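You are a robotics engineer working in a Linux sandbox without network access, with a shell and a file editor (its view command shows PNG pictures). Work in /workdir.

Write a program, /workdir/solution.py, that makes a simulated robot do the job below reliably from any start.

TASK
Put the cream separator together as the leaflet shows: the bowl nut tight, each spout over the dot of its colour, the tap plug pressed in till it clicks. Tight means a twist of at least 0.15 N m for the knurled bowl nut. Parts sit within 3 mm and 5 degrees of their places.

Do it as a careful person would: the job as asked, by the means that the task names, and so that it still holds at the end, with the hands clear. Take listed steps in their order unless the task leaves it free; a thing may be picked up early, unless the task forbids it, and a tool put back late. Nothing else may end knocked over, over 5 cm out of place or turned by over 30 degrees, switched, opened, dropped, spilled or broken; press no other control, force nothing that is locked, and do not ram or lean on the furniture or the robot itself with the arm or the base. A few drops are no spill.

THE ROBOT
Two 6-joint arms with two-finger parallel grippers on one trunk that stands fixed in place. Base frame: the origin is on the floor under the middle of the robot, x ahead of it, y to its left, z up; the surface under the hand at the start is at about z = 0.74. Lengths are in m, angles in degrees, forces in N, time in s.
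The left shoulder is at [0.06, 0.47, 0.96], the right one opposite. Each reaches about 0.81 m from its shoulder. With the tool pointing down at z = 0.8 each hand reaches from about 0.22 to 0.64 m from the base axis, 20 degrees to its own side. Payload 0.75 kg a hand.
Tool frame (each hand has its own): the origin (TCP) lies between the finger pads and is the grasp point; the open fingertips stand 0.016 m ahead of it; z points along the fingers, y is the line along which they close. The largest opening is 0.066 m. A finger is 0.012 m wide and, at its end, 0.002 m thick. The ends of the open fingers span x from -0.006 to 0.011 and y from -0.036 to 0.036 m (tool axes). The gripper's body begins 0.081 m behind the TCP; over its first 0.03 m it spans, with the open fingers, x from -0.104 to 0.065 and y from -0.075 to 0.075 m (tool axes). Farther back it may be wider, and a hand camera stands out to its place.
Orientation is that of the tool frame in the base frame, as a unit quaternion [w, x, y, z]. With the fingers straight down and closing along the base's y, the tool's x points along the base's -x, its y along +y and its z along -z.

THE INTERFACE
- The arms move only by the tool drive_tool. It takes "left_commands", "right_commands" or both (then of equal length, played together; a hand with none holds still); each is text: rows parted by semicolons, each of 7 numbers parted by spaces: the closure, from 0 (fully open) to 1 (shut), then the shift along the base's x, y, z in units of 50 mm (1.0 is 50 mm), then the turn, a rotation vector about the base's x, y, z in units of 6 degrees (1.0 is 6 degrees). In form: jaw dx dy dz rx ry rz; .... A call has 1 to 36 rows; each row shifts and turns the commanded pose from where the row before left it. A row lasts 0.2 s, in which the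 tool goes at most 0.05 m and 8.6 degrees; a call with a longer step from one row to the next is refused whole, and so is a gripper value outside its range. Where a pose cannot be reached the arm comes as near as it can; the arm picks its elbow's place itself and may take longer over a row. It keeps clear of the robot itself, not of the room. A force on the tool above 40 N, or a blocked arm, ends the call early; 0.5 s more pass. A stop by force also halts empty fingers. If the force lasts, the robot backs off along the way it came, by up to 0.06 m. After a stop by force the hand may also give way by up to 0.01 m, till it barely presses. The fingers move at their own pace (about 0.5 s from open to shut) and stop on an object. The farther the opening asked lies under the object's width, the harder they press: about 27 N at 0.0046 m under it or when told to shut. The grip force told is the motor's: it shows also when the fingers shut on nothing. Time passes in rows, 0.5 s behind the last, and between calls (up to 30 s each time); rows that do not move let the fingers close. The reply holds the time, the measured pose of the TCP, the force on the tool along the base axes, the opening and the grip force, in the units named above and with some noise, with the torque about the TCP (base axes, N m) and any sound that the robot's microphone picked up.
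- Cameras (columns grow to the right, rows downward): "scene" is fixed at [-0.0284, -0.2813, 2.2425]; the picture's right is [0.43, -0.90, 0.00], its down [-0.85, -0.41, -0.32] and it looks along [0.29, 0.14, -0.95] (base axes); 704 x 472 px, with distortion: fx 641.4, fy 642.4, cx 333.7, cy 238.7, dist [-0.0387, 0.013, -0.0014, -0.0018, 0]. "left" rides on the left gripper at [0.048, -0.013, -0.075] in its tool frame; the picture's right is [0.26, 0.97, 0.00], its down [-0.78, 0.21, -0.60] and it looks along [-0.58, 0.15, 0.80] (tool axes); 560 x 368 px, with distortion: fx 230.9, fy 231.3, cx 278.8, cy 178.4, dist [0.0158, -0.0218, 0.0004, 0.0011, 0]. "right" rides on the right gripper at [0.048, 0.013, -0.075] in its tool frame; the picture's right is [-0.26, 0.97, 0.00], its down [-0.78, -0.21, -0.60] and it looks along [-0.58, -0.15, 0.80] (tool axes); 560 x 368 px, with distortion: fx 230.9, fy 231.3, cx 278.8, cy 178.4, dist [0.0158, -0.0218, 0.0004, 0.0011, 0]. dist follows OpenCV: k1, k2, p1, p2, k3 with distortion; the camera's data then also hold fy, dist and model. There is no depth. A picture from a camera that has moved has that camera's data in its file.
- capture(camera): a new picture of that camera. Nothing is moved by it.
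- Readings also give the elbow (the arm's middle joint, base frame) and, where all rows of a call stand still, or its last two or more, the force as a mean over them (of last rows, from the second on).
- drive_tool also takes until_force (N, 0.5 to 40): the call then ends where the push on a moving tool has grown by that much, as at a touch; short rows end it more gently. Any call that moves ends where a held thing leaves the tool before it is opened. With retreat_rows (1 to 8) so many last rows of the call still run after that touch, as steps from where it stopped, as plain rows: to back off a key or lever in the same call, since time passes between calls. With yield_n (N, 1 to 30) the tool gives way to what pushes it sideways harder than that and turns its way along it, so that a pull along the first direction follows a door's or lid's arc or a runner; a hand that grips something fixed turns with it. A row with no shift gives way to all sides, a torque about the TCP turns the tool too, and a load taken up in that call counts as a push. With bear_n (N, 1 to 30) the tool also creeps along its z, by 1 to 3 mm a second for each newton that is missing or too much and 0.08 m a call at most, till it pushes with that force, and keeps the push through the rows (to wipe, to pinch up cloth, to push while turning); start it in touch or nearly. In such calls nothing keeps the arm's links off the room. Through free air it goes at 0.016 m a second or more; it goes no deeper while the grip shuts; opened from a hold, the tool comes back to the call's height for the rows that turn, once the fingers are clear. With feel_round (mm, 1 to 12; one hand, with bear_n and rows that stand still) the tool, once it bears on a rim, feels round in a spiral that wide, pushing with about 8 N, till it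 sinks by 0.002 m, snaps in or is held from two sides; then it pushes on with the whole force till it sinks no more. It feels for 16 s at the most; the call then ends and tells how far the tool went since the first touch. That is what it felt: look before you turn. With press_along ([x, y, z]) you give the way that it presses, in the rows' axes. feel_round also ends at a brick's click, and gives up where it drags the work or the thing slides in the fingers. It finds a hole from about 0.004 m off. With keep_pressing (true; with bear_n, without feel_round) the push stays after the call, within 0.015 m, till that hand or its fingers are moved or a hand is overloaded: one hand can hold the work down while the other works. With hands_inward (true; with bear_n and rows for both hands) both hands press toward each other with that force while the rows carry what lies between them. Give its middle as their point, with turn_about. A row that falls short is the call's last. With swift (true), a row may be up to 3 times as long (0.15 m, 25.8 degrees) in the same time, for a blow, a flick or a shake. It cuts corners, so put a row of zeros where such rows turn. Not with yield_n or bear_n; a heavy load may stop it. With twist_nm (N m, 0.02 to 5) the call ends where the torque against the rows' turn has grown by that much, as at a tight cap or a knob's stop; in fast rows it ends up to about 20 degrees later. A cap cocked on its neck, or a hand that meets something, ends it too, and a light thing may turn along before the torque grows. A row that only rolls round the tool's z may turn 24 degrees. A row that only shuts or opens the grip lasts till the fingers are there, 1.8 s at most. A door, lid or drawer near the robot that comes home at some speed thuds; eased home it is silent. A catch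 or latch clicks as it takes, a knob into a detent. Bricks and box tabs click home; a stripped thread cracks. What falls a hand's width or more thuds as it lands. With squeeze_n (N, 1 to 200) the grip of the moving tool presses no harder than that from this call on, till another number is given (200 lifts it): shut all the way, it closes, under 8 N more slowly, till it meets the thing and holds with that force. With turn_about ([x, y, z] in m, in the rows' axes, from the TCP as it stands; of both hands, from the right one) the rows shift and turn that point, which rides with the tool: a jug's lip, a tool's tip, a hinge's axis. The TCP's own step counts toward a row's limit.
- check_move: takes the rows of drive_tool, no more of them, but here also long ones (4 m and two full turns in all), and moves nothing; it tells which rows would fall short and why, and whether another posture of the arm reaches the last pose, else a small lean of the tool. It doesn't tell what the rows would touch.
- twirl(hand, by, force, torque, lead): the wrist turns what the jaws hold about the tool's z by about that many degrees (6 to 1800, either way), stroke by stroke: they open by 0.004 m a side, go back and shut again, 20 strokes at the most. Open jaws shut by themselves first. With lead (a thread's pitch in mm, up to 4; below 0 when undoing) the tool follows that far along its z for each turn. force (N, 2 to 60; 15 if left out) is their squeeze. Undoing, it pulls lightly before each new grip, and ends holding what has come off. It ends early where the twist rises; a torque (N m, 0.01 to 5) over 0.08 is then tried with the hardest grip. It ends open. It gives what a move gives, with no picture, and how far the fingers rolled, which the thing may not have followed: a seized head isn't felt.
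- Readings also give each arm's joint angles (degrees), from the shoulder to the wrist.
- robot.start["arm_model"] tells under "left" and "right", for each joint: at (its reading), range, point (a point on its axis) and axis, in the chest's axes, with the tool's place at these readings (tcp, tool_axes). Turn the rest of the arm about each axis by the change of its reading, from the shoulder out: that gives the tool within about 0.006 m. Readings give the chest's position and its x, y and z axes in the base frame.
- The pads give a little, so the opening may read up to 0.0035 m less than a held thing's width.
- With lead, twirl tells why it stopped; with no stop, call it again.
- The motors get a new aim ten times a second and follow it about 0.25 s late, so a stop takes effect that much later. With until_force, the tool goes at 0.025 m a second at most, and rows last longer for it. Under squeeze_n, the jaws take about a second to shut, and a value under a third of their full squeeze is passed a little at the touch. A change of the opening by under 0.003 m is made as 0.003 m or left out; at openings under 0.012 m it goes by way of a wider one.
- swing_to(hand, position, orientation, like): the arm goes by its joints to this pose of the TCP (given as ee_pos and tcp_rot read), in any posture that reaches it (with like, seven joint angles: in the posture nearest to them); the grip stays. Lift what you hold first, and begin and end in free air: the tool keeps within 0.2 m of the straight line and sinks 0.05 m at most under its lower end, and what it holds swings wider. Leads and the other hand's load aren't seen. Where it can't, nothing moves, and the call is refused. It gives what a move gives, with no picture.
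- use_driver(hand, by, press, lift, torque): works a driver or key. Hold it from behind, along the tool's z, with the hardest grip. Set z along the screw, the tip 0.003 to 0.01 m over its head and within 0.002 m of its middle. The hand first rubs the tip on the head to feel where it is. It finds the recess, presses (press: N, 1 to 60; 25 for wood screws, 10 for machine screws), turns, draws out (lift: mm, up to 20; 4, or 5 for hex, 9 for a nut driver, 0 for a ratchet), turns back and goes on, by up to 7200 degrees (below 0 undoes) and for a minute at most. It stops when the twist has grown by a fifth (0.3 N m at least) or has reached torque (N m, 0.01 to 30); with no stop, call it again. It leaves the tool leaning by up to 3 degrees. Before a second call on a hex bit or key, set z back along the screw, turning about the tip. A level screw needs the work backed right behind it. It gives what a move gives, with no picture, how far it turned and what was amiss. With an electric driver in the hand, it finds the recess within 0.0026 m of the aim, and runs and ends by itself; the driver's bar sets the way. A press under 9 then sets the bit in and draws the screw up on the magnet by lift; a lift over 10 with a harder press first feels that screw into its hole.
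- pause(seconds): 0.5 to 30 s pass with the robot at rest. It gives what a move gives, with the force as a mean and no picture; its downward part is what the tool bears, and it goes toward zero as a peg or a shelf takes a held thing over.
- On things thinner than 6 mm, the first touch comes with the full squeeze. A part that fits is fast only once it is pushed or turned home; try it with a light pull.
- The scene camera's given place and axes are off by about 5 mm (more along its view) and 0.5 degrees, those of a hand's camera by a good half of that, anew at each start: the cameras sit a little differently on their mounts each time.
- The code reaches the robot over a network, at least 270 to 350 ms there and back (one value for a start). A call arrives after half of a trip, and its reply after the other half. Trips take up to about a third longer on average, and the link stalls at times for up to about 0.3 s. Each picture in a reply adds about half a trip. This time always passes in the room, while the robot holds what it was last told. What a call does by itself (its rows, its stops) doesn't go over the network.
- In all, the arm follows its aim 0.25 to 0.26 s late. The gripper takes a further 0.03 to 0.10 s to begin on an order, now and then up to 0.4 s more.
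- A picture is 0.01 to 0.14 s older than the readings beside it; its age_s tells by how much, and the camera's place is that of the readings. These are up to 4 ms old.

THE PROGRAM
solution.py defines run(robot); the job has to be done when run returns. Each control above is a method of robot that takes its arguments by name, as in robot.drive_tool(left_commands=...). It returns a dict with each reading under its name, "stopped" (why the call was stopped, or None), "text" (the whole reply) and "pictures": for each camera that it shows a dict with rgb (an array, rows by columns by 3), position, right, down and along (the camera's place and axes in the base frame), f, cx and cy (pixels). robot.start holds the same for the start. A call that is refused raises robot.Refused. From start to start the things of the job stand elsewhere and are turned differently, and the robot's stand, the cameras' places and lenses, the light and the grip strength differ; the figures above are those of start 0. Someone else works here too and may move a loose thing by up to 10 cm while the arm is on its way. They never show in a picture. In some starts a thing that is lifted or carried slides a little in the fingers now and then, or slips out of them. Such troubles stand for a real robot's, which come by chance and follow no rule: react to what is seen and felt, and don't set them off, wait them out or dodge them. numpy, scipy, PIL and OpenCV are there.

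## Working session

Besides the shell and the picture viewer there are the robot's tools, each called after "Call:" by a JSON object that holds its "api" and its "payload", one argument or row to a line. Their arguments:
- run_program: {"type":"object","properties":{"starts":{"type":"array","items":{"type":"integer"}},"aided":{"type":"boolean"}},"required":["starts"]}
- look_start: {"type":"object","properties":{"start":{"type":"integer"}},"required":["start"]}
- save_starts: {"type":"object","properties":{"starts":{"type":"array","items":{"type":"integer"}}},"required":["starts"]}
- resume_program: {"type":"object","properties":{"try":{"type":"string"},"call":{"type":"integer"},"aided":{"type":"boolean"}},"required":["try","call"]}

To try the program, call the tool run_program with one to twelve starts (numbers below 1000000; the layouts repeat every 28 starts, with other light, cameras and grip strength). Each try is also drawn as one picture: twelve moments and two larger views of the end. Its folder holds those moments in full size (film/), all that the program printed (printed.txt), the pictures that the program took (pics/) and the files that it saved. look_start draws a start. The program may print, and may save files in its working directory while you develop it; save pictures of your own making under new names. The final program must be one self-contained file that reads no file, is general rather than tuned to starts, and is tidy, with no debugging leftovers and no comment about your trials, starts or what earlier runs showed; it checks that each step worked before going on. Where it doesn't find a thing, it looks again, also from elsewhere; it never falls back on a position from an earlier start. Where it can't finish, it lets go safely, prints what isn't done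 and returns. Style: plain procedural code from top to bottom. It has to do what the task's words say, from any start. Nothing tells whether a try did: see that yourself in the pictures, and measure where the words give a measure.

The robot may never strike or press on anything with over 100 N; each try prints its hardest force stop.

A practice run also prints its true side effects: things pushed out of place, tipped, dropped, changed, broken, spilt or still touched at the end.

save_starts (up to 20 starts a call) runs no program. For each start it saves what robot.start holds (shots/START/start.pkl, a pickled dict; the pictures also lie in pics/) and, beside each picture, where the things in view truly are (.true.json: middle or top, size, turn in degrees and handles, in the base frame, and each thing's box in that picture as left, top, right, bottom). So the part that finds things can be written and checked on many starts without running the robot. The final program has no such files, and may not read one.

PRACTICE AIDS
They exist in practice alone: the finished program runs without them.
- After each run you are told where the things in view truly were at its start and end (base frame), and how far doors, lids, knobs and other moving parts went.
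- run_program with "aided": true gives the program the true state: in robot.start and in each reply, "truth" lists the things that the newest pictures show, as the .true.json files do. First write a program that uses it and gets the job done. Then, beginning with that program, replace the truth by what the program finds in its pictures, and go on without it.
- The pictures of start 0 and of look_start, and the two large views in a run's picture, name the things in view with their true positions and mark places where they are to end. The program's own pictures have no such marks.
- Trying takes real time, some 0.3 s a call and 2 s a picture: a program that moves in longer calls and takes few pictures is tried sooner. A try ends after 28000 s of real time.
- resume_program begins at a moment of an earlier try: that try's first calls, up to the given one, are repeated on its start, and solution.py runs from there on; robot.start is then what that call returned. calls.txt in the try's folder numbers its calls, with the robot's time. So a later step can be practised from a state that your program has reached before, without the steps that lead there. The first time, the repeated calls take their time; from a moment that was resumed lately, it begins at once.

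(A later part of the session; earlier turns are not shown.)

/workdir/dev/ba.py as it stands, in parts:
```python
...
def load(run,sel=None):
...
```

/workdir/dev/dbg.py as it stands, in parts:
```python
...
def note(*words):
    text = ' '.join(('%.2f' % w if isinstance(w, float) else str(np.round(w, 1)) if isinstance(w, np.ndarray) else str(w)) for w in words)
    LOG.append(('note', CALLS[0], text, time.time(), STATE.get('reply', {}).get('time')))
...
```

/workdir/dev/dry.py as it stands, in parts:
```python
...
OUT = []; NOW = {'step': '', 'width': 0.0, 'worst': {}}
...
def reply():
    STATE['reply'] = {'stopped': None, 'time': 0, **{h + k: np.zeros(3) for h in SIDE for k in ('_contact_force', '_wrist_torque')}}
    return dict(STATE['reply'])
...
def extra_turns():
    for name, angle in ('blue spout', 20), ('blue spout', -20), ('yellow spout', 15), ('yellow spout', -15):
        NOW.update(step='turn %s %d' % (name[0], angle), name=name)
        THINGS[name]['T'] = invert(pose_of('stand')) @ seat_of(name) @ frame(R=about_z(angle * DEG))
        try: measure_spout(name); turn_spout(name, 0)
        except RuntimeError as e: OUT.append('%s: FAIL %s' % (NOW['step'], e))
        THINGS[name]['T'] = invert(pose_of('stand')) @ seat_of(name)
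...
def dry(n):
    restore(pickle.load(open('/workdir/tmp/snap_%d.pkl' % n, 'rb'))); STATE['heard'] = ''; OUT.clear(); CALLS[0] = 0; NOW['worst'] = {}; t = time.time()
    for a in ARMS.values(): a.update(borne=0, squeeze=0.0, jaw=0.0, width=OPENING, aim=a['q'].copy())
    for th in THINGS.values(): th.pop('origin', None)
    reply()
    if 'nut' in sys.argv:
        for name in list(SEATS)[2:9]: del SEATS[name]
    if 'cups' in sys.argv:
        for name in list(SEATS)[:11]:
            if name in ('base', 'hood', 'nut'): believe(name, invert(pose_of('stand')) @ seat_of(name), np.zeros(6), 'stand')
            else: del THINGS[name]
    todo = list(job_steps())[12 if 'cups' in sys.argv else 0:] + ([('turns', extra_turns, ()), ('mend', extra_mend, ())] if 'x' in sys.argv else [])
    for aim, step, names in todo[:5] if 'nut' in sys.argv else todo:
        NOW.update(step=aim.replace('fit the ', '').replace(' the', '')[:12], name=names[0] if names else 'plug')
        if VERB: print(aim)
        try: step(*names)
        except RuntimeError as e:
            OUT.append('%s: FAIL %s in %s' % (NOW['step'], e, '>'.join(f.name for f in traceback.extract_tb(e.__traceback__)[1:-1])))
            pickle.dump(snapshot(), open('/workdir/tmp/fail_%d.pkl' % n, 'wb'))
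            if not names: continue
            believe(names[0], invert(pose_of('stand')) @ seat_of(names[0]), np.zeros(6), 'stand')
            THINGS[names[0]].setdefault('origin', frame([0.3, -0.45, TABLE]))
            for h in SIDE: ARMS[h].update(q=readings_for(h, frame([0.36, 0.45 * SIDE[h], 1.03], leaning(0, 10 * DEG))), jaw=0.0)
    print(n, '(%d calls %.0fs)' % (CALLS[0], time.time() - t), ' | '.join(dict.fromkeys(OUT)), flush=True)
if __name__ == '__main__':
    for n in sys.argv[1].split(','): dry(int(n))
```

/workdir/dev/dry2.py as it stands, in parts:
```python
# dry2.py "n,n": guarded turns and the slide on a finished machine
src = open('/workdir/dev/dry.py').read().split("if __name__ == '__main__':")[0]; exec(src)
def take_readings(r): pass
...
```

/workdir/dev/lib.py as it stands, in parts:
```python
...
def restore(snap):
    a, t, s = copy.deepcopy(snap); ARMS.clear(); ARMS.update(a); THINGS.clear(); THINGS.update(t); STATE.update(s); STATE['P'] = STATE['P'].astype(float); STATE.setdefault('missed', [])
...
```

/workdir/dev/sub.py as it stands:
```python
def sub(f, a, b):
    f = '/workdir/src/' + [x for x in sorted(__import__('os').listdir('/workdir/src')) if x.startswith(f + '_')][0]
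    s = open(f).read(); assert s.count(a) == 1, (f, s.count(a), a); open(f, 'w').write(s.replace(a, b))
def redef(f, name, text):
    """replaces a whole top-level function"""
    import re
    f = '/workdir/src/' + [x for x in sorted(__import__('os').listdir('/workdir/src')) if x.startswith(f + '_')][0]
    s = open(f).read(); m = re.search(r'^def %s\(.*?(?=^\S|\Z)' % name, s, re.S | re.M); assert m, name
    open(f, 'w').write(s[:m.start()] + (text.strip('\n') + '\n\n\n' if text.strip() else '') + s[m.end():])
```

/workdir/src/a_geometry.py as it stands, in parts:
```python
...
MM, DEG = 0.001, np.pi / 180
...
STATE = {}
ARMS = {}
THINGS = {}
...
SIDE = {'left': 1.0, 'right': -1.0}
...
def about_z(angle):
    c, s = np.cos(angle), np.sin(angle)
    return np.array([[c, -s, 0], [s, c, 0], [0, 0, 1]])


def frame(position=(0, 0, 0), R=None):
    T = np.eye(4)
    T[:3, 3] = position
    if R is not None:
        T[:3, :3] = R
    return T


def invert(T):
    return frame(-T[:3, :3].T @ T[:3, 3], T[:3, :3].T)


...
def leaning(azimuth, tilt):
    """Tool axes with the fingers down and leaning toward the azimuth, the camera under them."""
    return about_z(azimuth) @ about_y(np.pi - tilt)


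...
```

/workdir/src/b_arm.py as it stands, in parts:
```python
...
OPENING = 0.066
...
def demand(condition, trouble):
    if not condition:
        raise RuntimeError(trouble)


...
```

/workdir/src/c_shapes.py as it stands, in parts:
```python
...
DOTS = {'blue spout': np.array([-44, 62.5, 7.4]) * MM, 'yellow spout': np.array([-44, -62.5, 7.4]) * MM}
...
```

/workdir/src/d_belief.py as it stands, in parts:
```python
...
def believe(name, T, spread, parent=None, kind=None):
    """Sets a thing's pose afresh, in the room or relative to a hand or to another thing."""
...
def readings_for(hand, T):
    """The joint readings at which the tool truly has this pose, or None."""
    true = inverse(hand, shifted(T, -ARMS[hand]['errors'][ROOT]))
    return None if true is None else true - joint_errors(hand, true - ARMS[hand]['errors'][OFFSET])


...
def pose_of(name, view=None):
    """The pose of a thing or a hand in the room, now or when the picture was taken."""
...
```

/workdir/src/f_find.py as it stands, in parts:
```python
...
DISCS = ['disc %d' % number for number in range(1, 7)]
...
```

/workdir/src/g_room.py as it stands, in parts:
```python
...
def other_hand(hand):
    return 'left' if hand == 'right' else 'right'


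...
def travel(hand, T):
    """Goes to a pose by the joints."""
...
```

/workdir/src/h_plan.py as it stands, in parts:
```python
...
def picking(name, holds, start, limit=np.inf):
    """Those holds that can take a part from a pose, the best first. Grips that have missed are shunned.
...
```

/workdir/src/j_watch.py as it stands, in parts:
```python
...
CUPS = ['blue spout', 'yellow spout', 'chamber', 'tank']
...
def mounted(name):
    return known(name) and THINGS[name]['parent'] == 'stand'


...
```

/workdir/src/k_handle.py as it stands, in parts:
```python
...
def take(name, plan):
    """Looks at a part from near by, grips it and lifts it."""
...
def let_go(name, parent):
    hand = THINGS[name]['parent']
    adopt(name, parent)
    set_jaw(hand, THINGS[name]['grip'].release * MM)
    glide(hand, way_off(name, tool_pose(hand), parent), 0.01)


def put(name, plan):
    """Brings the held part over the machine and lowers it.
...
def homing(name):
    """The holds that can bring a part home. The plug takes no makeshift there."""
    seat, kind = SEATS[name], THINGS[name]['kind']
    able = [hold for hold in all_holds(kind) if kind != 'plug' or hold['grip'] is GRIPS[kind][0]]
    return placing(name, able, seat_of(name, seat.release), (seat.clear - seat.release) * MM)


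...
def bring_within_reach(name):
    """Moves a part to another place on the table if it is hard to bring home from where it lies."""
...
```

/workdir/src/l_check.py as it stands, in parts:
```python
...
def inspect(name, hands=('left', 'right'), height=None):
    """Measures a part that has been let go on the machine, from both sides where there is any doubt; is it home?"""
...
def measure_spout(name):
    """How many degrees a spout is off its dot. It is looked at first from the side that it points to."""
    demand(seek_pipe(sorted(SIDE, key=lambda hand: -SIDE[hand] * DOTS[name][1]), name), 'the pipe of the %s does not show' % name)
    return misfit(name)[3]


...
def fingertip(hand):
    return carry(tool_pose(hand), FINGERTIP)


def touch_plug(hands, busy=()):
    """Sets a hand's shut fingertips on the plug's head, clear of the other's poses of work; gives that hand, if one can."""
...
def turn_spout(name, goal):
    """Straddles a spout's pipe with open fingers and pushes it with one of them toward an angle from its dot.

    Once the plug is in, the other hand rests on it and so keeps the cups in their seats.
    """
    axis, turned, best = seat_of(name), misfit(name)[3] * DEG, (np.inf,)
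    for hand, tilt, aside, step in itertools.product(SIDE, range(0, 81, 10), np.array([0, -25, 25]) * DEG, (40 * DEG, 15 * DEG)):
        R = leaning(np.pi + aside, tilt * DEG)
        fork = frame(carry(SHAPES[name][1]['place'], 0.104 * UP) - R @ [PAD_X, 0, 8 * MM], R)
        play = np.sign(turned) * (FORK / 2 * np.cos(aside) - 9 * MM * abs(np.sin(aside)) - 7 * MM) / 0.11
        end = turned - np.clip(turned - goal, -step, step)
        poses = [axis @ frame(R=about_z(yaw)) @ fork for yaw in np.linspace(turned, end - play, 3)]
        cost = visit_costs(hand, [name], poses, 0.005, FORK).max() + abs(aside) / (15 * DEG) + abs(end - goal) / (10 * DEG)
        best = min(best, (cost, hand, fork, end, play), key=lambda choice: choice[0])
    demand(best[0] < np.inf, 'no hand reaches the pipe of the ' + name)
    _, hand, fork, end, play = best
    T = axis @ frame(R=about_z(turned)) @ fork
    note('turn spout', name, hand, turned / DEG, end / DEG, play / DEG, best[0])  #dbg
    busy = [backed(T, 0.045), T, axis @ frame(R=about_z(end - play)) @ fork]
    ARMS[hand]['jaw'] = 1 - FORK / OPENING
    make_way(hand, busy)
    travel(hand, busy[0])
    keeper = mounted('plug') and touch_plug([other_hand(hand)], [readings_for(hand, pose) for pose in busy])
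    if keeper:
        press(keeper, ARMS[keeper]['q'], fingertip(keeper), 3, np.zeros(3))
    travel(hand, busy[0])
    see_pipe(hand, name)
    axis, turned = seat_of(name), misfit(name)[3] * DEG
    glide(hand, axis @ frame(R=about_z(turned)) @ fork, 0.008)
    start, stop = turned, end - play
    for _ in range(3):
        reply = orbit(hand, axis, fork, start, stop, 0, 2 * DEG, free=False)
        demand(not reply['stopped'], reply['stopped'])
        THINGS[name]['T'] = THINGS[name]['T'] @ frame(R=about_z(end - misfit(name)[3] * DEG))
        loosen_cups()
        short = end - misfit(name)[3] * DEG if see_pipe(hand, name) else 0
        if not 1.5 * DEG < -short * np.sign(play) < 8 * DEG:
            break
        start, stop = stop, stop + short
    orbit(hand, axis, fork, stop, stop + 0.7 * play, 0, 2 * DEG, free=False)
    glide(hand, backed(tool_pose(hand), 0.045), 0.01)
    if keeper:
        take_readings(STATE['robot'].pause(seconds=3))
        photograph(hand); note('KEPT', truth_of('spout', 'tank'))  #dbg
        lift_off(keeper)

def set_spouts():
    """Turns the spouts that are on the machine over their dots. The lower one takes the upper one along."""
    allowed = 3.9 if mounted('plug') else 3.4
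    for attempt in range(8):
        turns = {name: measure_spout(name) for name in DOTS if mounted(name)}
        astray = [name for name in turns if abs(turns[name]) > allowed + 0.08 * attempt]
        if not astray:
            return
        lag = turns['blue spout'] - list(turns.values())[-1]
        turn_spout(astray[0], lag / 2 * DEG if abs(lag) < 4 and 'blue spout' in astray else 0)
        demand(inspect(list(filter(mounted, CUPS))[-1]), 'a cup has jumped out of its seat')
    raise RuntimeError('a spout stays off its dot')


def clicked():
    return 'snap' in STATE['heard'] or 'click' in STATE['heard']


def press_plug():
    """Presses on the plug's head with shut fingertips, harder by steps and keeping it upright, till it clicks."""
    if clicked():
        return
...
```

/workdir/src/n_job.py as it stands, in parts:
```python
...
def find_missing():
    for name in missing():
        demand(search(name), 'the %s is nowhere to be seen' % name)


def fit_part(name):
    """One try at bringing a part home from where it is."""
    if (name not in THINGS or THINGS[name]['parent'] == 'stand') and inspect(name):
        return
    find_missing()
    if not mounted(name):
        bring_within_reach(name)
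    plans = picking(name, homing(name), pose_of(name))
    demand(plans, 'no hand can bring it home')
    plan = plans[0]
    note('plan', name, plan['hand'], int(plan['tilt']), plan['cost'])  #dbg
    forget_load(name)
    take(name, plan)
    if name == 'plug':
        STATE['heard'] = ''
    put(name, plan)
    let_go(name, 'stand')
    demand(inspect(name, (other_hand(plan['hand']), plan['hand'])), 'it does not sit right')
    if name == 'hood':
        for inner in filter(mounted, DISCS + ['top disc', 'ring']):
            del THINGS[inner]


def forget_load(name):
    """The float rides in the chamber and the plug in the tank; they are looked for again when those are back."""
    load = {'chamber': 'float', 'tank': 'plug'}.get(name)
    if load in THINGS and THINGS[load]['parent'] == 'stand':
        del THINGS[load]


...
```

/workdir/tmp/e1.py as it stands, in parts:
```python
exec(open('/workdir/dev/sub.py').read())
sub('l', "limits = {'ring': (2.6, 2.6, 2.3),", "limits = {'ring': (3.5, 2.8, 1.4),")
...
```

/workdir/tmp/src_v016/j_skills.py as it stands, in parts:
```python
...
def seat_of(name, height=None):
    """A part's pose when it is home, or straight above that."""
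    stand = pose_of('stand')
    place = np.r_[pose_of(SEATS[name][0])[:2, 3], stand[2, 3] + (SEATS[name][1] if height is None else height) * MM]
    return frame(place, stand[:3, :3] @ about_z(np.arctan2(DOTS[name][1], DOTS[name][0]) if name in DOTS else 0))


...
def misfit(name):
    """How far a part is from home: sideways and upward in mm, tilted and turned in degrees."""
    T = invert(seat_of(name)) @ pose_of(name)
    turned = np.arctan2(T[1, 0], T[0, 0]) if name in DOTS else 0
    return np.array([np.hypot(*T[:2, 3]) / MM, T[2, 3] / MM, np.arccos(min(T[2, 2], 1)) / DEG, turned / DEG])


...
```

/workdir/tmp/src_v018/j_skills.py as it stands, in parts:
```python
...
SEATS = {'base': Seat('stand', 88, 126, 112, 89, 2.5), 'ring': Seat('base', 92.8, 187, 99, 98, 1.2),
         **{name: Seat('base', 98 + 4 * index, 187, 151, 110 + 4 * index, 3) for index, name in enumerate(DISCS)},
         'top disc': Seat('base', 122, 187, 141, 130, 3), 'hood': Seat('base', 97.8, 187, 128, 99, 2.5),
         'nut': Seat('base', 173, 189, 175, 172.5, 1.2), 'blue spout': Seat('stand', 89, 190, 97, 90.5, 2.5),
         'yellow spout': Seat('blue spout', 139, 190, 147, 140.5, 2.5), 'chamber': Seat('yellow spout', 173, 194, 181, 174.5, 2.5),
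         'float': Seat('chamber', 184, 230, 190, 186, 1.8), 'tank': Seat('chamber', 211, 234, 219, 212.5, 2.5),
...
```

```bash
cd /workdir; python - <<'P'
exec(open('/workdir/dev/sub.py').read())
redef('l', 'set_spouts', '''def set_spouts():
    """Brings the spouts that are on the machine over their dots.

    The upper one is apt to jam and jump when it is turned by itself. So a small lag is shared out by turning both
    with the lower one, and a spout that bears nothing yet is set on afresh.
    """
    allowed, shared = (3.9, 6.5) if mounted('plug') else (3.4, 4)
    for attempt in range(8):
        turns = [measure_spout(name) for name in DOTS if mounted(name)]
        if np.abs(turns).max() < allowed + 0.08 * attempt:
            return
        lag = turns[0] - turns[-1]
        if abs(lag) < shared or abs(turns[0]) > allowed:
            turn_spout('blue spout', lag / 2 * DEG if abs(lag) < shared else 0)
        elif mounted('plug'):
            turn_spout('yellow spout', 0)
        else:
            carry_home('yellow spout')
        demand(inspect(list(filter(mounted, CUPS))[-1]), 'a cup has jumped out of its seat')
    raise RuntimeError('a spout stays off its dot')
''')
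sub('l', "play = np.sign(turned) * (", "play = np.sign(turned - goal) * (")
sub('l', "Once the plug is in, the other hand rests on it and so keeps the cups in their seats.", "While the upper spout is turned, the other hand rests on the plug and so keeps the cups in their seats.")
sub('l', "keeper = mounted('plug') and touch_plug(", "keeper = name == 'yellow spout' and touch_plug(")
sub('l', "if not 1.5 * DEG < -short", "if not 1.1 * DEG < -short")
sub('l', """[0], 3, np.zeros(3))""" if False else """fingertip(keeper), 3, np.zeros(3))
    travel(hand, busy[0])
""", """fingertip(keeper), 3, np.zeros(3))
        travel(hand, busy[0])
""")
redef('n', 'fit_part', '''def carry_home(name):
    """Takes a part from where it is, puts it in its place and checks it."""
    plans = picking(name, homing(name), pose_of(name))
    demand(plans, 'no hand can bring it home')
    plan = plans[0]
    note('plan', name, plan['hand'], int(plan['tilt']), plan['cost'])  #dbg
    forget_load(name)
    take(name, plan)
    if name == 'plug':
        STATE['heard'] = ''
    put(name, plan)
    let_go(name, 'stand')
    demand(inspect(name, (other_hand(plan['hand']), plan['hand'])), 'it does not sit right')


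def fit_part(name):
    """One try at bringing a part home, unless it is there already."""
    if (name not in THINGS or THINGS[name]['parent'] == 'stand') and inspect(name):
        return
    find_missing()
    if not mounted(name):
        bring_within_reach(name)
    carry_home(name)
    if name == 'hood':
        for inner in filter(mounted, DISCS + ['top disc', 'ring']):
            del THINGS[inner]
''')
P
sed -n '/^def turn_spout/,/^def clicked/p' src/l_check.py; sed -n 1,45p src/n_job.py; cat src/m_nut.py
```

```text
def turn_spout(name, goal):
    """Straddles a spout's pipe with open fingers and pushes it with one of them toward an angle from its dot.

    While the upper spout is turned, the other hand rests on the plug and so keeps the cups in their seats.
    """
    axis, turned, best = seat_of(name), misfit(name)[3] * DEG, (np.inf,)
    for hand, tilt, aside, step in itertools.product(SIDE, range(0, 81, 10), np.array([0, -25, 25]) * DEG, (40 * DEG, 15 * DEG)):
        R = leaning(np.pi + aside, tilt * DEG)
        fork = frame(carry(SHAPES[name][1]['place'], 0.104 * UP) - R @ [PAD_X, 0, 8 * MM], R)
        play = np.sign(turned - goal) * (FORK / 2 * np.cos(aside) - 9 * MM * abs(np.sin(aside)) - 7 * MM) / 0.11
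        end = turned - np.clip(turned - goal, -step, step)
        poses = [axis @ frame(R=about_z(yaw)) @ fork for yaw in np.linspace(turned, end - play, 3)]
        cost = visit_costs(hand, [name], poses, 0.005, FORK).max() + abs(aside) / (15 * DEG) + abs(end - goal) / (10 * DEG)
        best = min(best, (cost, hand, fork, end, play), key=lambda choice: choice[0])
    demand(best[0] < np.inf, 'no hand reaches the pipe of the ' + name)
    _, hand, fork, end, play = best
    T = axis @ frame(R=about_z(turned)) @ fork
    note('turn spout', name, hand, turned / DEG, end / DEG, play / DEG, best[0])  #dbg
    busy = [backed(T, 0.045), T, axis @ frame(R=about_z(end - play)) @ fork]
    ARMS[hand]['jaw'] = 1 - FORK / OPENING
    make_way(hand, busy)
    travel(hand, busy[0])
    keeper = name == 'yellow spout' and touch_plug([other_hand(hand)], [readings_for(hand, pose) for pose in busy])
    if keeper:
        press(keeper, ARMS[keeper]['q'], fingertip(keeper), 3, np.zeros(3))
        travel(hand, busy[0])
    see_pipe(hand, name)
    axis, turned = seat_of(name), misfit(name)[3] * DEG
    glide(hand, axis @ frame(R=about_z(turned)) @ fork, 0.008)
    start, stop = turned, end - play
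    for _ in range(3):
        reply = orbit(hand, axis, fork, start, stop, 0, 2 * DEG, free=False)
        demand(not reply['stopped'], reply['stopped'])
        THINGS[name]['T'] = THINGS[name]['T'] @ frame(R=about_z(end - misfit(name)[3] * DEG))
        loosen_cups()
        short = end - misfit(name)[3] * DEG if see_pipe(hand, name) else 0
        if not 1.1 * DEG < -short * np.sign(play) < 8 * DEG:
            break
        start, stop = stop, stop + short
    orbit(hand, axis, fork, stop, stop + 0.7 * play, 0, 2 * DEG, free=False)
    glide(hand, backed(tool_pose(hand), 0.045), 0.01)
    if keeper:
        take_readings(STATE['robot'].pause(seconds=3))
        photograph(hand); note('KEPT', truth_of('spout', 'tank'))  #dbg
        lift_off(keeper)


def set_spouts():
    """Brings the spouts that are on the machine over their dots.

    The upper one is apt to jam and jump when it is turned by itself. So a small lag is shared out by turning both
    with the lower one, and a spout that bears nothing yet is set on afresh.
    """
    allowed, shared = (3.9, 6.5) if mounted('plug') else (3.4, 4)
    for attempt in range(8):
        turns = [measure_spout(name) for name in DOTS if mounted(name)]
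        if np.abs(turns).max() < allowed + 0.08 * attempt:
            return
        lag = turns[0] - turns[-1]
        if abs(lag) < shared or abs(turns[0]) > allowed:
            turn_spout('blue spout', lag / 2 * DEG if abs(lag) < shared else 0)
        elif mounted('plug'):
            turn_spout('yellow spout', 0)
        else:
            carry_home('yellow spout')
        demand(inspect(list(filter(mounted, CUPS))[-1]), 'a cup has jumped out of its seat')
    raise RuntimeError('a spout stays off its dot')


def clicked():
# ---------------------------------------------------------------- the job

def find_missing():
    for name in missing():
        demand(search(name), 'the %s is nowhere to be seen' % name)


def carry_home(name):
    """Takes a part from where it is, puts it in its place and checks it."""
    plans = picking(name, homing(name), pose_of(name))
    demand(plans, 'no hand can bring it home')
    plan = plans[0]
    note('plan', name, plan['hand'], int(plan['tilt']), plan['cost'])  #dbg
    forget_load(name)
    take(name, plan)
    if name == 'plug':
        STATE['heard'] = ''
    put(name, plan)
    let_go(name, 'stand')
    demand(inspect(name, (other_hand(plan['hand']), plan['hand'])), 'it does not sit right')


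def fit_part(name):
    """One try at bringing a part home, unless it is there already."""
    if (name not in THINGS or THINGS[name]['parent'] == 'stand') and inspect(name):
        return
    find_missing()
    if not mounted(name):
        bring_within_reach(name)
    carry_home(name)
    if name == 'hood':
        for inner in filter(mounted, DISCS + ['top disc', 'ring']):
            del THINGS[inner]


def forget_load(name):
    """The float rides in the chamber and the plug in the tank; they are looked for again when those are back."""
    load = {'chamber': 'float', 'tank': 'plug'}.get(name)
    if load in THINGS and THINGS[load]['parent'] == 'stand':
        del THINGS[load]


def take_off(name):
    """Takes a cup off the machine and back to its place on the table."""
    forget_load(name)
# ---------------------------------------------------------------- the nut

PITCH = 1.5 * MM
HOOD_TOP = 164
TIGHT = 0.15
NECK_GRIP = Grip(0, 61.3, 12, 50, 30.5, 46, (-90, -85, -80, -75, -70, -65, 75, 85))
NUT_GRIP = Grip(0, 10.5, 11.5, 42, 28.4, 38, range(-50, 51, 10))


def nut_gap():
    """How far the nut still is over the hood."""
    return misfit('nut', HOOD_TOP)[1] * MM


def plan_strokes():
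    """Grips for one hand to hold the bowl still and for the other to turn the nut far at a go."""
    best = {'merit': -np.inf}
    bowl, nut = seat_of('hood'), seat_of('nut', HOOD_TOP)
    holds = [way @ grip_pose(NECK_GRIP, tilt) for tilt in NECK_GRIP.tilts for way in TURNS]
    for hand in SIDE:
        hold_costs = visit_costs(other_hand(hand), ['hood', 'nut'], [bowl @ hold for hold in holds], 0.01, NECK_GRIP.opening * MM)
        able = [index for index in hold_costs.argsort()[:40] if hold_costs[index] < np.inf]
        for tilt in NUT_GRIP.tilts if able else ():
            grips = [way @ grip_pose(NUT_GRIP, tilt) for way in TURNS[::-1]]
            poses = [nut @ grip for grip in grips]
            room = apart(poses, hand_balls(NUT_GRIP.release * MM),
                         [bowl @ holds[index] for index in able], hand_balls(NECK_GRIP.width * MM))
            costs = np.where(room > -1 * MM, 2 * np.exp(-np.maximum(room, -1 * MM) / (3 * MM)), np.inf) + hold_costs[able]
            costs += visit_costs(hand, ['hood', 'nut'], poses, 0.01, NUT_GRIP.release * MM)[:, None]
            worst = costs
            for steps in range(1, 11):
                worst = np.maximum(worst, np.roll(costs, -steps, 0))
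                first, hold = np.unravel_index(worst.argmin(), worst.shape)
                merit = np.log(steps) - 0.3 * worst.min() - abs(tilt - 5) / 80
                if merit > best['merit']:
                    joints = np.array([readings_for(hand, poses[(first + step) % len(poses)]) for step in range(steps + 1)])
                    if np.abs(np.diff(joints, axis=0)).max() < 40 * DEG:
                        best = {'merit': merit, 'hand': hand, 'grip': grips[first],
                                'stroke': steps * 15 * DEG, 'hold': holds[able[hold]]}
                        best['tilt'] = tilt, NECK_GRIP.tilts[able[hold] // 24], round(float(worst.min()), 1), round(1e3 * float(np.roll(room[:, hold], -first)[:steps + 1].min()), 1)  #dbg
    demand('hand' in best, 'the hands cannot reach it together')
    return best


def pinch_neck(hand, hold):
    """Grips the hood by its neck, between its cone and the nut. The opening tells where the fingers have met it."""
    ARMS[hand]['jaw'] = 1 - NECK_GRIP.opening * MM / OPENING
    make_way(hand, [backed(seat_of('hood') @ hold, 0.06), seat_of('hood') @ hold])
    travel(hand, backed(seat_of('hood') @ hold, 0.06))
    view_machine(hand)
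    glide(hand, backed(seat_of('hood') @ hold, 0.025), 0.008)
    view_machine(hand)
    T = seat_of('hood') @ hold
    for _ in range(4):
        glide(hand, T, 0.008)
        settle(hand, T, pad_point(NECK_GRIP), 1.2 * MM, 0.8 * MM)
        set_jaw(hand, 0)
        wide = ARMS[hand]['width'] / MM - NECK_GRIP.width
        note('neck', wide, ARMS[hand]['squeeze'], (carry(tool_pose(hand), pad_point(NECK_GRIP)) - carry(T, pad_point(NECK_GRIP))) / MM)  #dbg
        if abs(wide) < 2.2:
            return
        set_jaw(hand, NECK_GRIP.opening * MM)
        T = shifted(T, np.sign(wide) * 1.5 * MM * UP)
    raise RuntimeError('the grip misses the neck of the hood')


def bear_down(hand):
    """The base under the hood is kept from spinning only while the hood is pressed on it."""
    reply = press(hand, ARMS[hand]['q'], carry(tool_pose(hand), pad_point(NECK_GRIP)), 9, np.zeros(3))
    demand(not reply['stopped'], reply['stopped'])
    arm = ARMS[hand]
    send(hand, [arm['aim'] - lead(hand, arm['q'], arm['way']) + lead(hand, arm['q'], np.zeros(6))])
    arm['way'] = np.zeros(6)


def nut_axis():
    return seat_of('nut', HOOD_TOP + nut_gap() / MM)


def turn_grip(hand, axis, grip, start, end):
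    """Leads the hand round the nut and down its thread. Tells the twist that the wrist then feels."""
    slope = PITCH / (2 * np.pi)
    reply = orbit(hand, axis @ frame(slope * start * UP), grip, start, end, slope * (start - end), free=False)
    demand(not reply['stopped'], reply['stopped'])
    return -tool_pose(hand)[:3, 2] @ reply[hand + '_wrist_torque']


def stroke_nut(hand, grip, idle):
    """Grips the nut, turns it on and goes back.

    It is tight when, for some steps running, the twist beyond the idle one is well over TIGHT.
    """
    axis, angle, surplus = nut_axis(), 0, 0
    settle(hand, axis @ grip, pad_point(NUT_GRIP), 1.3 * MM, 1.2 * MM)
    set_jaw(hand, 0)
    demand(is_holding(hand, NUT_GRIP), 'the grip missed it')
    rises = []  #dbg
    for (end, idle_twist), further in itertools.product(idle if nut_gap() < 3.5 * MM else idle[-1:], (0, 6 * DEG, 12 * DEG)):
        if surplus < 0.2 and (surplus or not further):
            twist, angle = turn_grip(hand, axis, grip, angle, end - further) - idle_twist, end - further
            rises.append(twist)  #dbg
            surplus = surplus + min(twist - TIGHT, 0.15) if twist > TIGHT else 0
    note('stroke', angle / DEG, 'gap', nut_gap() / MM, 'torque', twist, 'w', ARMS[hand]['width'] / MM, 'hold', ARMS[other_hand(hand)]['width'] / MM, ARMS[other_hand(hand)]['squeeze'], None, STATE['heard'], np.round(rises, 2).tolist())  #dbg
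    set_jaw(hand, NUT_GRIP.release * MM)
    drop = np.clip(nut_gap(), 0, -PITCH * angle / (2 * np.pi))
    THINGS['nut']['T'] = shifted(THINGS['nut']['T'], -drop * UP)
    if surplus < 0.2:
        back = orbit(hand, axis, grip, angle, 0, drop)
        demand(not back['stopped'], back['stopped'])
    return surplus >= 0.2


def tighten():
    """One hand holds the bowl, which would spin, while the other runs the nut down till its twist rises."""
    plan = plan_strokes()
    hand, helper, grip = plan['hand'], other_hand(plan['hand']), plan['grip']
    note('strokes', hand, plan['tilt'], plan['stroke'] / DEG, plan['merit'])  #dbg
    pinch_neck(helper, plan['hold'])
    bear_down(helper)
    ARMS[hand]['jaw'] = 1 - NUT_GRIP.opening * MM / OPENING
    travel(hand, backed(nut_axis() @ grip, 0.04))
    view_machine(hand, 'nut')
    angles, above = np.linspace(0, -plan['stroke'], int(plan['stroke'] / (21 * DEG)) + 2), shifted(nut_axis(), 0.012 * UP)
    glide(hand, above @ grip, 0.008)
    idle = [(end, turn_grip(hand, above, grip, start, end)) for start, end in zip(angles, angles[1:])]
    note('idle', np.round([twist for _, twist in idle], 2).tolist())  #dbg
    orbit(hand, above, grip, angles[-1], 0)
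    glide(hand, nut_axis() @ grip, 0.008)
    turns = max(nut_gap(), 0) / PITCH + 2
    tight = any(stroke_nut(hand, grip, idle) for _ in range(int(turns * 2 * np.pi / plan['stroke'])))
    glide(hand, backed(tool_pose(hand), 0.045), 0.01)
    park(hand)
    relax(helper)
    set_jaw(helper, NECK_GRIP.release * MM)
    glide(helper, backed(tool_pose(helper), 0.06), 0.01)
    note('tight', tight, nut_gap() / MM, misfit('hood'))  #dbg
    demand(inspect('nut', (helper, hand), HOOD_TOP), 'it does not run down')
    demand(tight, 'its twist does not rise')
```

```bash
cd /workdir; python - <<'P'
exec(open('/workdir/dev/sub.py').read())
sub('l', """    start, stop = turned, end - play
    for _ in range(3):""", """    start, stop = turned, end - play
    for _ in range(5):""")
P
cat > dev/dry3.py <<'E'
# dry3.py "n,n": set_spouts in its several cases
src = open('/workdir/dev/dry.py').read().split("if __name__ == '__main__':")[0]; exec(src)
def take_readings(r): pass
_turn, _carry = turn_spout, carry_home
def turn_spout(name, goal):
    b = misfit(name)[3]; y = misfit('yellow spout')[3]; _turn(name, goal); OUT.append('%s: turn %s %.1f>%.1f' % (NOW['step'], name[0], b, misfit(name)[3]))
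    if name[0] == 'b': put_at('yellow spout', y + misfit(name)[3] - b)
def carry_home(name): _carry(name); OUT.append('%s: replaced %.1f' % (NOW['step'], misfit(name)[3]))
def put_at(name, angle): THINGS[name]['T'] = invert(pose_of('stand')) @ seat_of(name) @ frame(R=about_z(angle * DEG))
def dry3(n):
    restore(pickle.load(open('/workdir/tmp/snap_%d.pkl' % n, 'rb'))); STATE['heard'] = ''; OUT.clear(); NOW['worst'] = {}; t = time.time()
    STATE['robot'] = types.SimpleNamespace(pause=lambda **k: None)
    for a in ARMS.values(): a.update(borne=0, squeeze=0.0, jaw=0.0, width=OPENING, aim=a['q'].copy())
    reply()
    for h in SIDE: ARMS[h].update(q=readings_for(h, frame([0.36, 0.45 * SIDE[h], 1.03], leaning(0, 10 * DEG))), jaw=0.0)
    for upto, cases in ((14, [(1, -9), (8, 6)]), (18, [(0.5, -5), (20, 9)])):
        for name in list(SEATS)[:upto]:
            THINGS[name]['origin'] = pose_of(name)
            believe(name, invert(pose_of('stand')) @ seat_of(name), np.zeros(6), 'stand')
        for b, y in cases:
            NOW.update(step='%d/%g/%g' % (upto, b, y), name='yellow spout'); put_at('blue spout', b); put_at('yellow spout', y)
            try: set_spouts()
            except RuntimeError as e: OUT.append('%s: FAIL %s' % (NOW['step'], e))
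    print(n, '(%.0fs)' % (time.time() - t), ' | '.join(x for x in dict.fromkeys(OUT) if 'watch' not in x), flush=True)
for n in sys.argv[1].split(','): dry3(int(n))
E
export OMP_NUM_THREADS=1; (python dev/dry3.py 0,8,18,24 > tmp/d1.txt 2>&1) & (python dev/dry3.py 5,15,23,27 > tmp/d2.txt 2>&1); wait; cut -c1-700 tmp/d1.txt tmp/d2.txt
```

```text
0 (6s) 14/1/-9: FAIL no hand can bring it home | 14/8/6: l turn_spout>orbit room -9 apart 122 | 14/8/6: turn b 8.0>1.0 | 18/0.5/-5: turn b 0.5>2.7 | 18/20/9: l turn_spout>orbit room -12 apart 105 | 18/20/9: turn b 20.0>0.0 | 18/20/9: turn y -11.0>-0.0
8 (5s) 14/1/-9: FAIL no hand can bring it home | 14/8/6: l turn_spout>orbit room -10 apart 97 | 14/8/6: turn b 8.0>1.0 | 18/0.5/-5: l turn_spout>orbit room -6 apart 92 | 18/0.5/-5: turn b 0.5>2.7 | 18/20/9: l turn_spout>orbit room -11 apart 85 | 18/20/9: turn b 20.0>0.0 | 18/20/9: turn y -11.0>-0.0
18 (9s) 14/1/-9: FAIL no hand can bring it home | 14/8/6: l turn_spout>orbit room -8 apart 83 | 14/8/6: turn b 8.0>1.0 | 18/0.5/-5: turn b 0.5>2.7 | 18/20/9: l turn_spout>orbit room -12 apart 54 | 18/20/9: turn b 20.0>5.0 | 18/20/9: l turn_spout>orbit room -5 apart 143 | 18/20/9: turn b 5.0>0.0 | 18/20/9: turn y -11.0>-0.0
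24 (6s) 14/1/-9: FAIL no hand can bring it home | 14/8/6: l turn_spout>orbit room -9 apart 98 | 14/8/6: turn b 8.0>1.0 | 18/0.5/-5: l turn_spout>orbit room -6 apart 117 | 18/0.5/-5: turn b 0.5>2.7 | 18/20/9: l turn_spout>orbit room -12 apart 76 | 18/20/9: turn b 20.0>0.0 | 18/20/9: turn y -11.0>-0.0
5 (5s) 14/1/-9: FAIL no hand can bring it home | 14/8/6: l turn_spout>orbit room -9 apart 80 | 14/8/6: turn b 8.0>1.0 | 18/0.5/-5: turn b 0.5>2.7 | 18/20/9: l turn_spout>orbit room -12 apart 61 | 18/20/9: turn b 20.0>0.0 | press with left 7.4 60.0 | 18/20/9: turn y -11.0>0.0
15 (7s) 14/1/-9: FAIL no hand can bring it home | 14/8/6: l turn_spout>orbit room -8 apart 112 | 14/8/6: turn b 8.0>1.0 | 18/0.5/-5: turn b 0.5>2.7 | 18/20/9: l turn_spout>orbit room -12 apart 83 | 18/20/9: turn b 20.0>-0.0 | 18/20/9: turn y -11.0>-0.0
23 (4s) 14/1/-9: FAIL no hand can bring it home | 14/8/6: l turn_spout>orbit room -9 apart 88 | 14/8/6: turn b 8.0>1.0 | 18/0.5/-5: l turn_spout>orbit room -6 apart 92 | 18/0.5/-5: turn b 0.5>2.8 | 18/20/9: l turn_spout>orbit room -10 apart 74 | 18/20/9: turn b 20.0>0.0 | 18/20/9: turn y -11.0>0.0
27 (6s) 14/1/-9: FAIL no hand can bring it home | 14/8/6: l turn_spout>orbit room -9 apart 93 | 14/8/6: turn b 8.0>1.0 | 18/0.5/-5: turn b 0.5>2.7 | 18/20/9: l turn_spout>orbit room -10 apart 80 | 18/20/9: turn b 20.0>0.0 | 18/20/9: turn y -11.0>-0.0
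```

```bash
cd /workdir; sed -i 's/((14, \[(1, -9), (8, 6)\]), (18, \[(0.5, -5), (20, 9)\]))/((13, [(1, -9), (-1, 5), (0, 25)]),)/' dev/dry3.py; export OMP_NUM_THREADS=1; (python dev/dry3.py 0,8,18,24 > tmp/d1.txt 2>&1) & (python dev/dry3.py 5,15,23,27 > tmp/d2.txt 2>&1); wait; cut -c1-500 tmp/d1.txt tmp/d2.txt; python dev/final.py /workdir/solution.py; cp -r src tmp/src_v036
```

```text
0 (14s) 13/1/-9: replaced 0.0 | 13/-1/5: replaced 0.0 | 13/0/25: replaced 0.0
8 (11s) 13/1/-9: replaced 0.0 | 13/-1/5: replaced 0.0 | 13/0/25: replaced 0.0
18 (13s) 13/1/-9: replaced 0.0 | 13/-1/5: l take>take room 15 apart 4 | 13/-1/5: replaced 0.0 | 13/0/25: replaced 0.0
24 (14s) 13/1/-9: replaced 0.0 | 13/-1/5: replaced 0.0 | 13/0/25: replaced 0.0
5 (13s) 13/1/-9: replaced 0.0 | 13/-1/5: replaced 0.0 | 13/0/25: replaced 0.0
15 (15s) 13/1/-9: replaced 0.0 | 13/-1/5: replaced 0.0 | 13/0/25: replaced 0.0
23 (8s) 13/1/-9: replaced -0.0 | 13/-1/5: replaced -0.0 | 13/0/25: replaced -0.0
27 (12s) 13/1/-9: pipe unseen | 13/1/-9: replaced 0.0 | 13/-1/5: pipe unseen | 13/-1/5: replaced 0.0 | 13/0/25: replaced 0.0
unused ['run']
2562 lines
```

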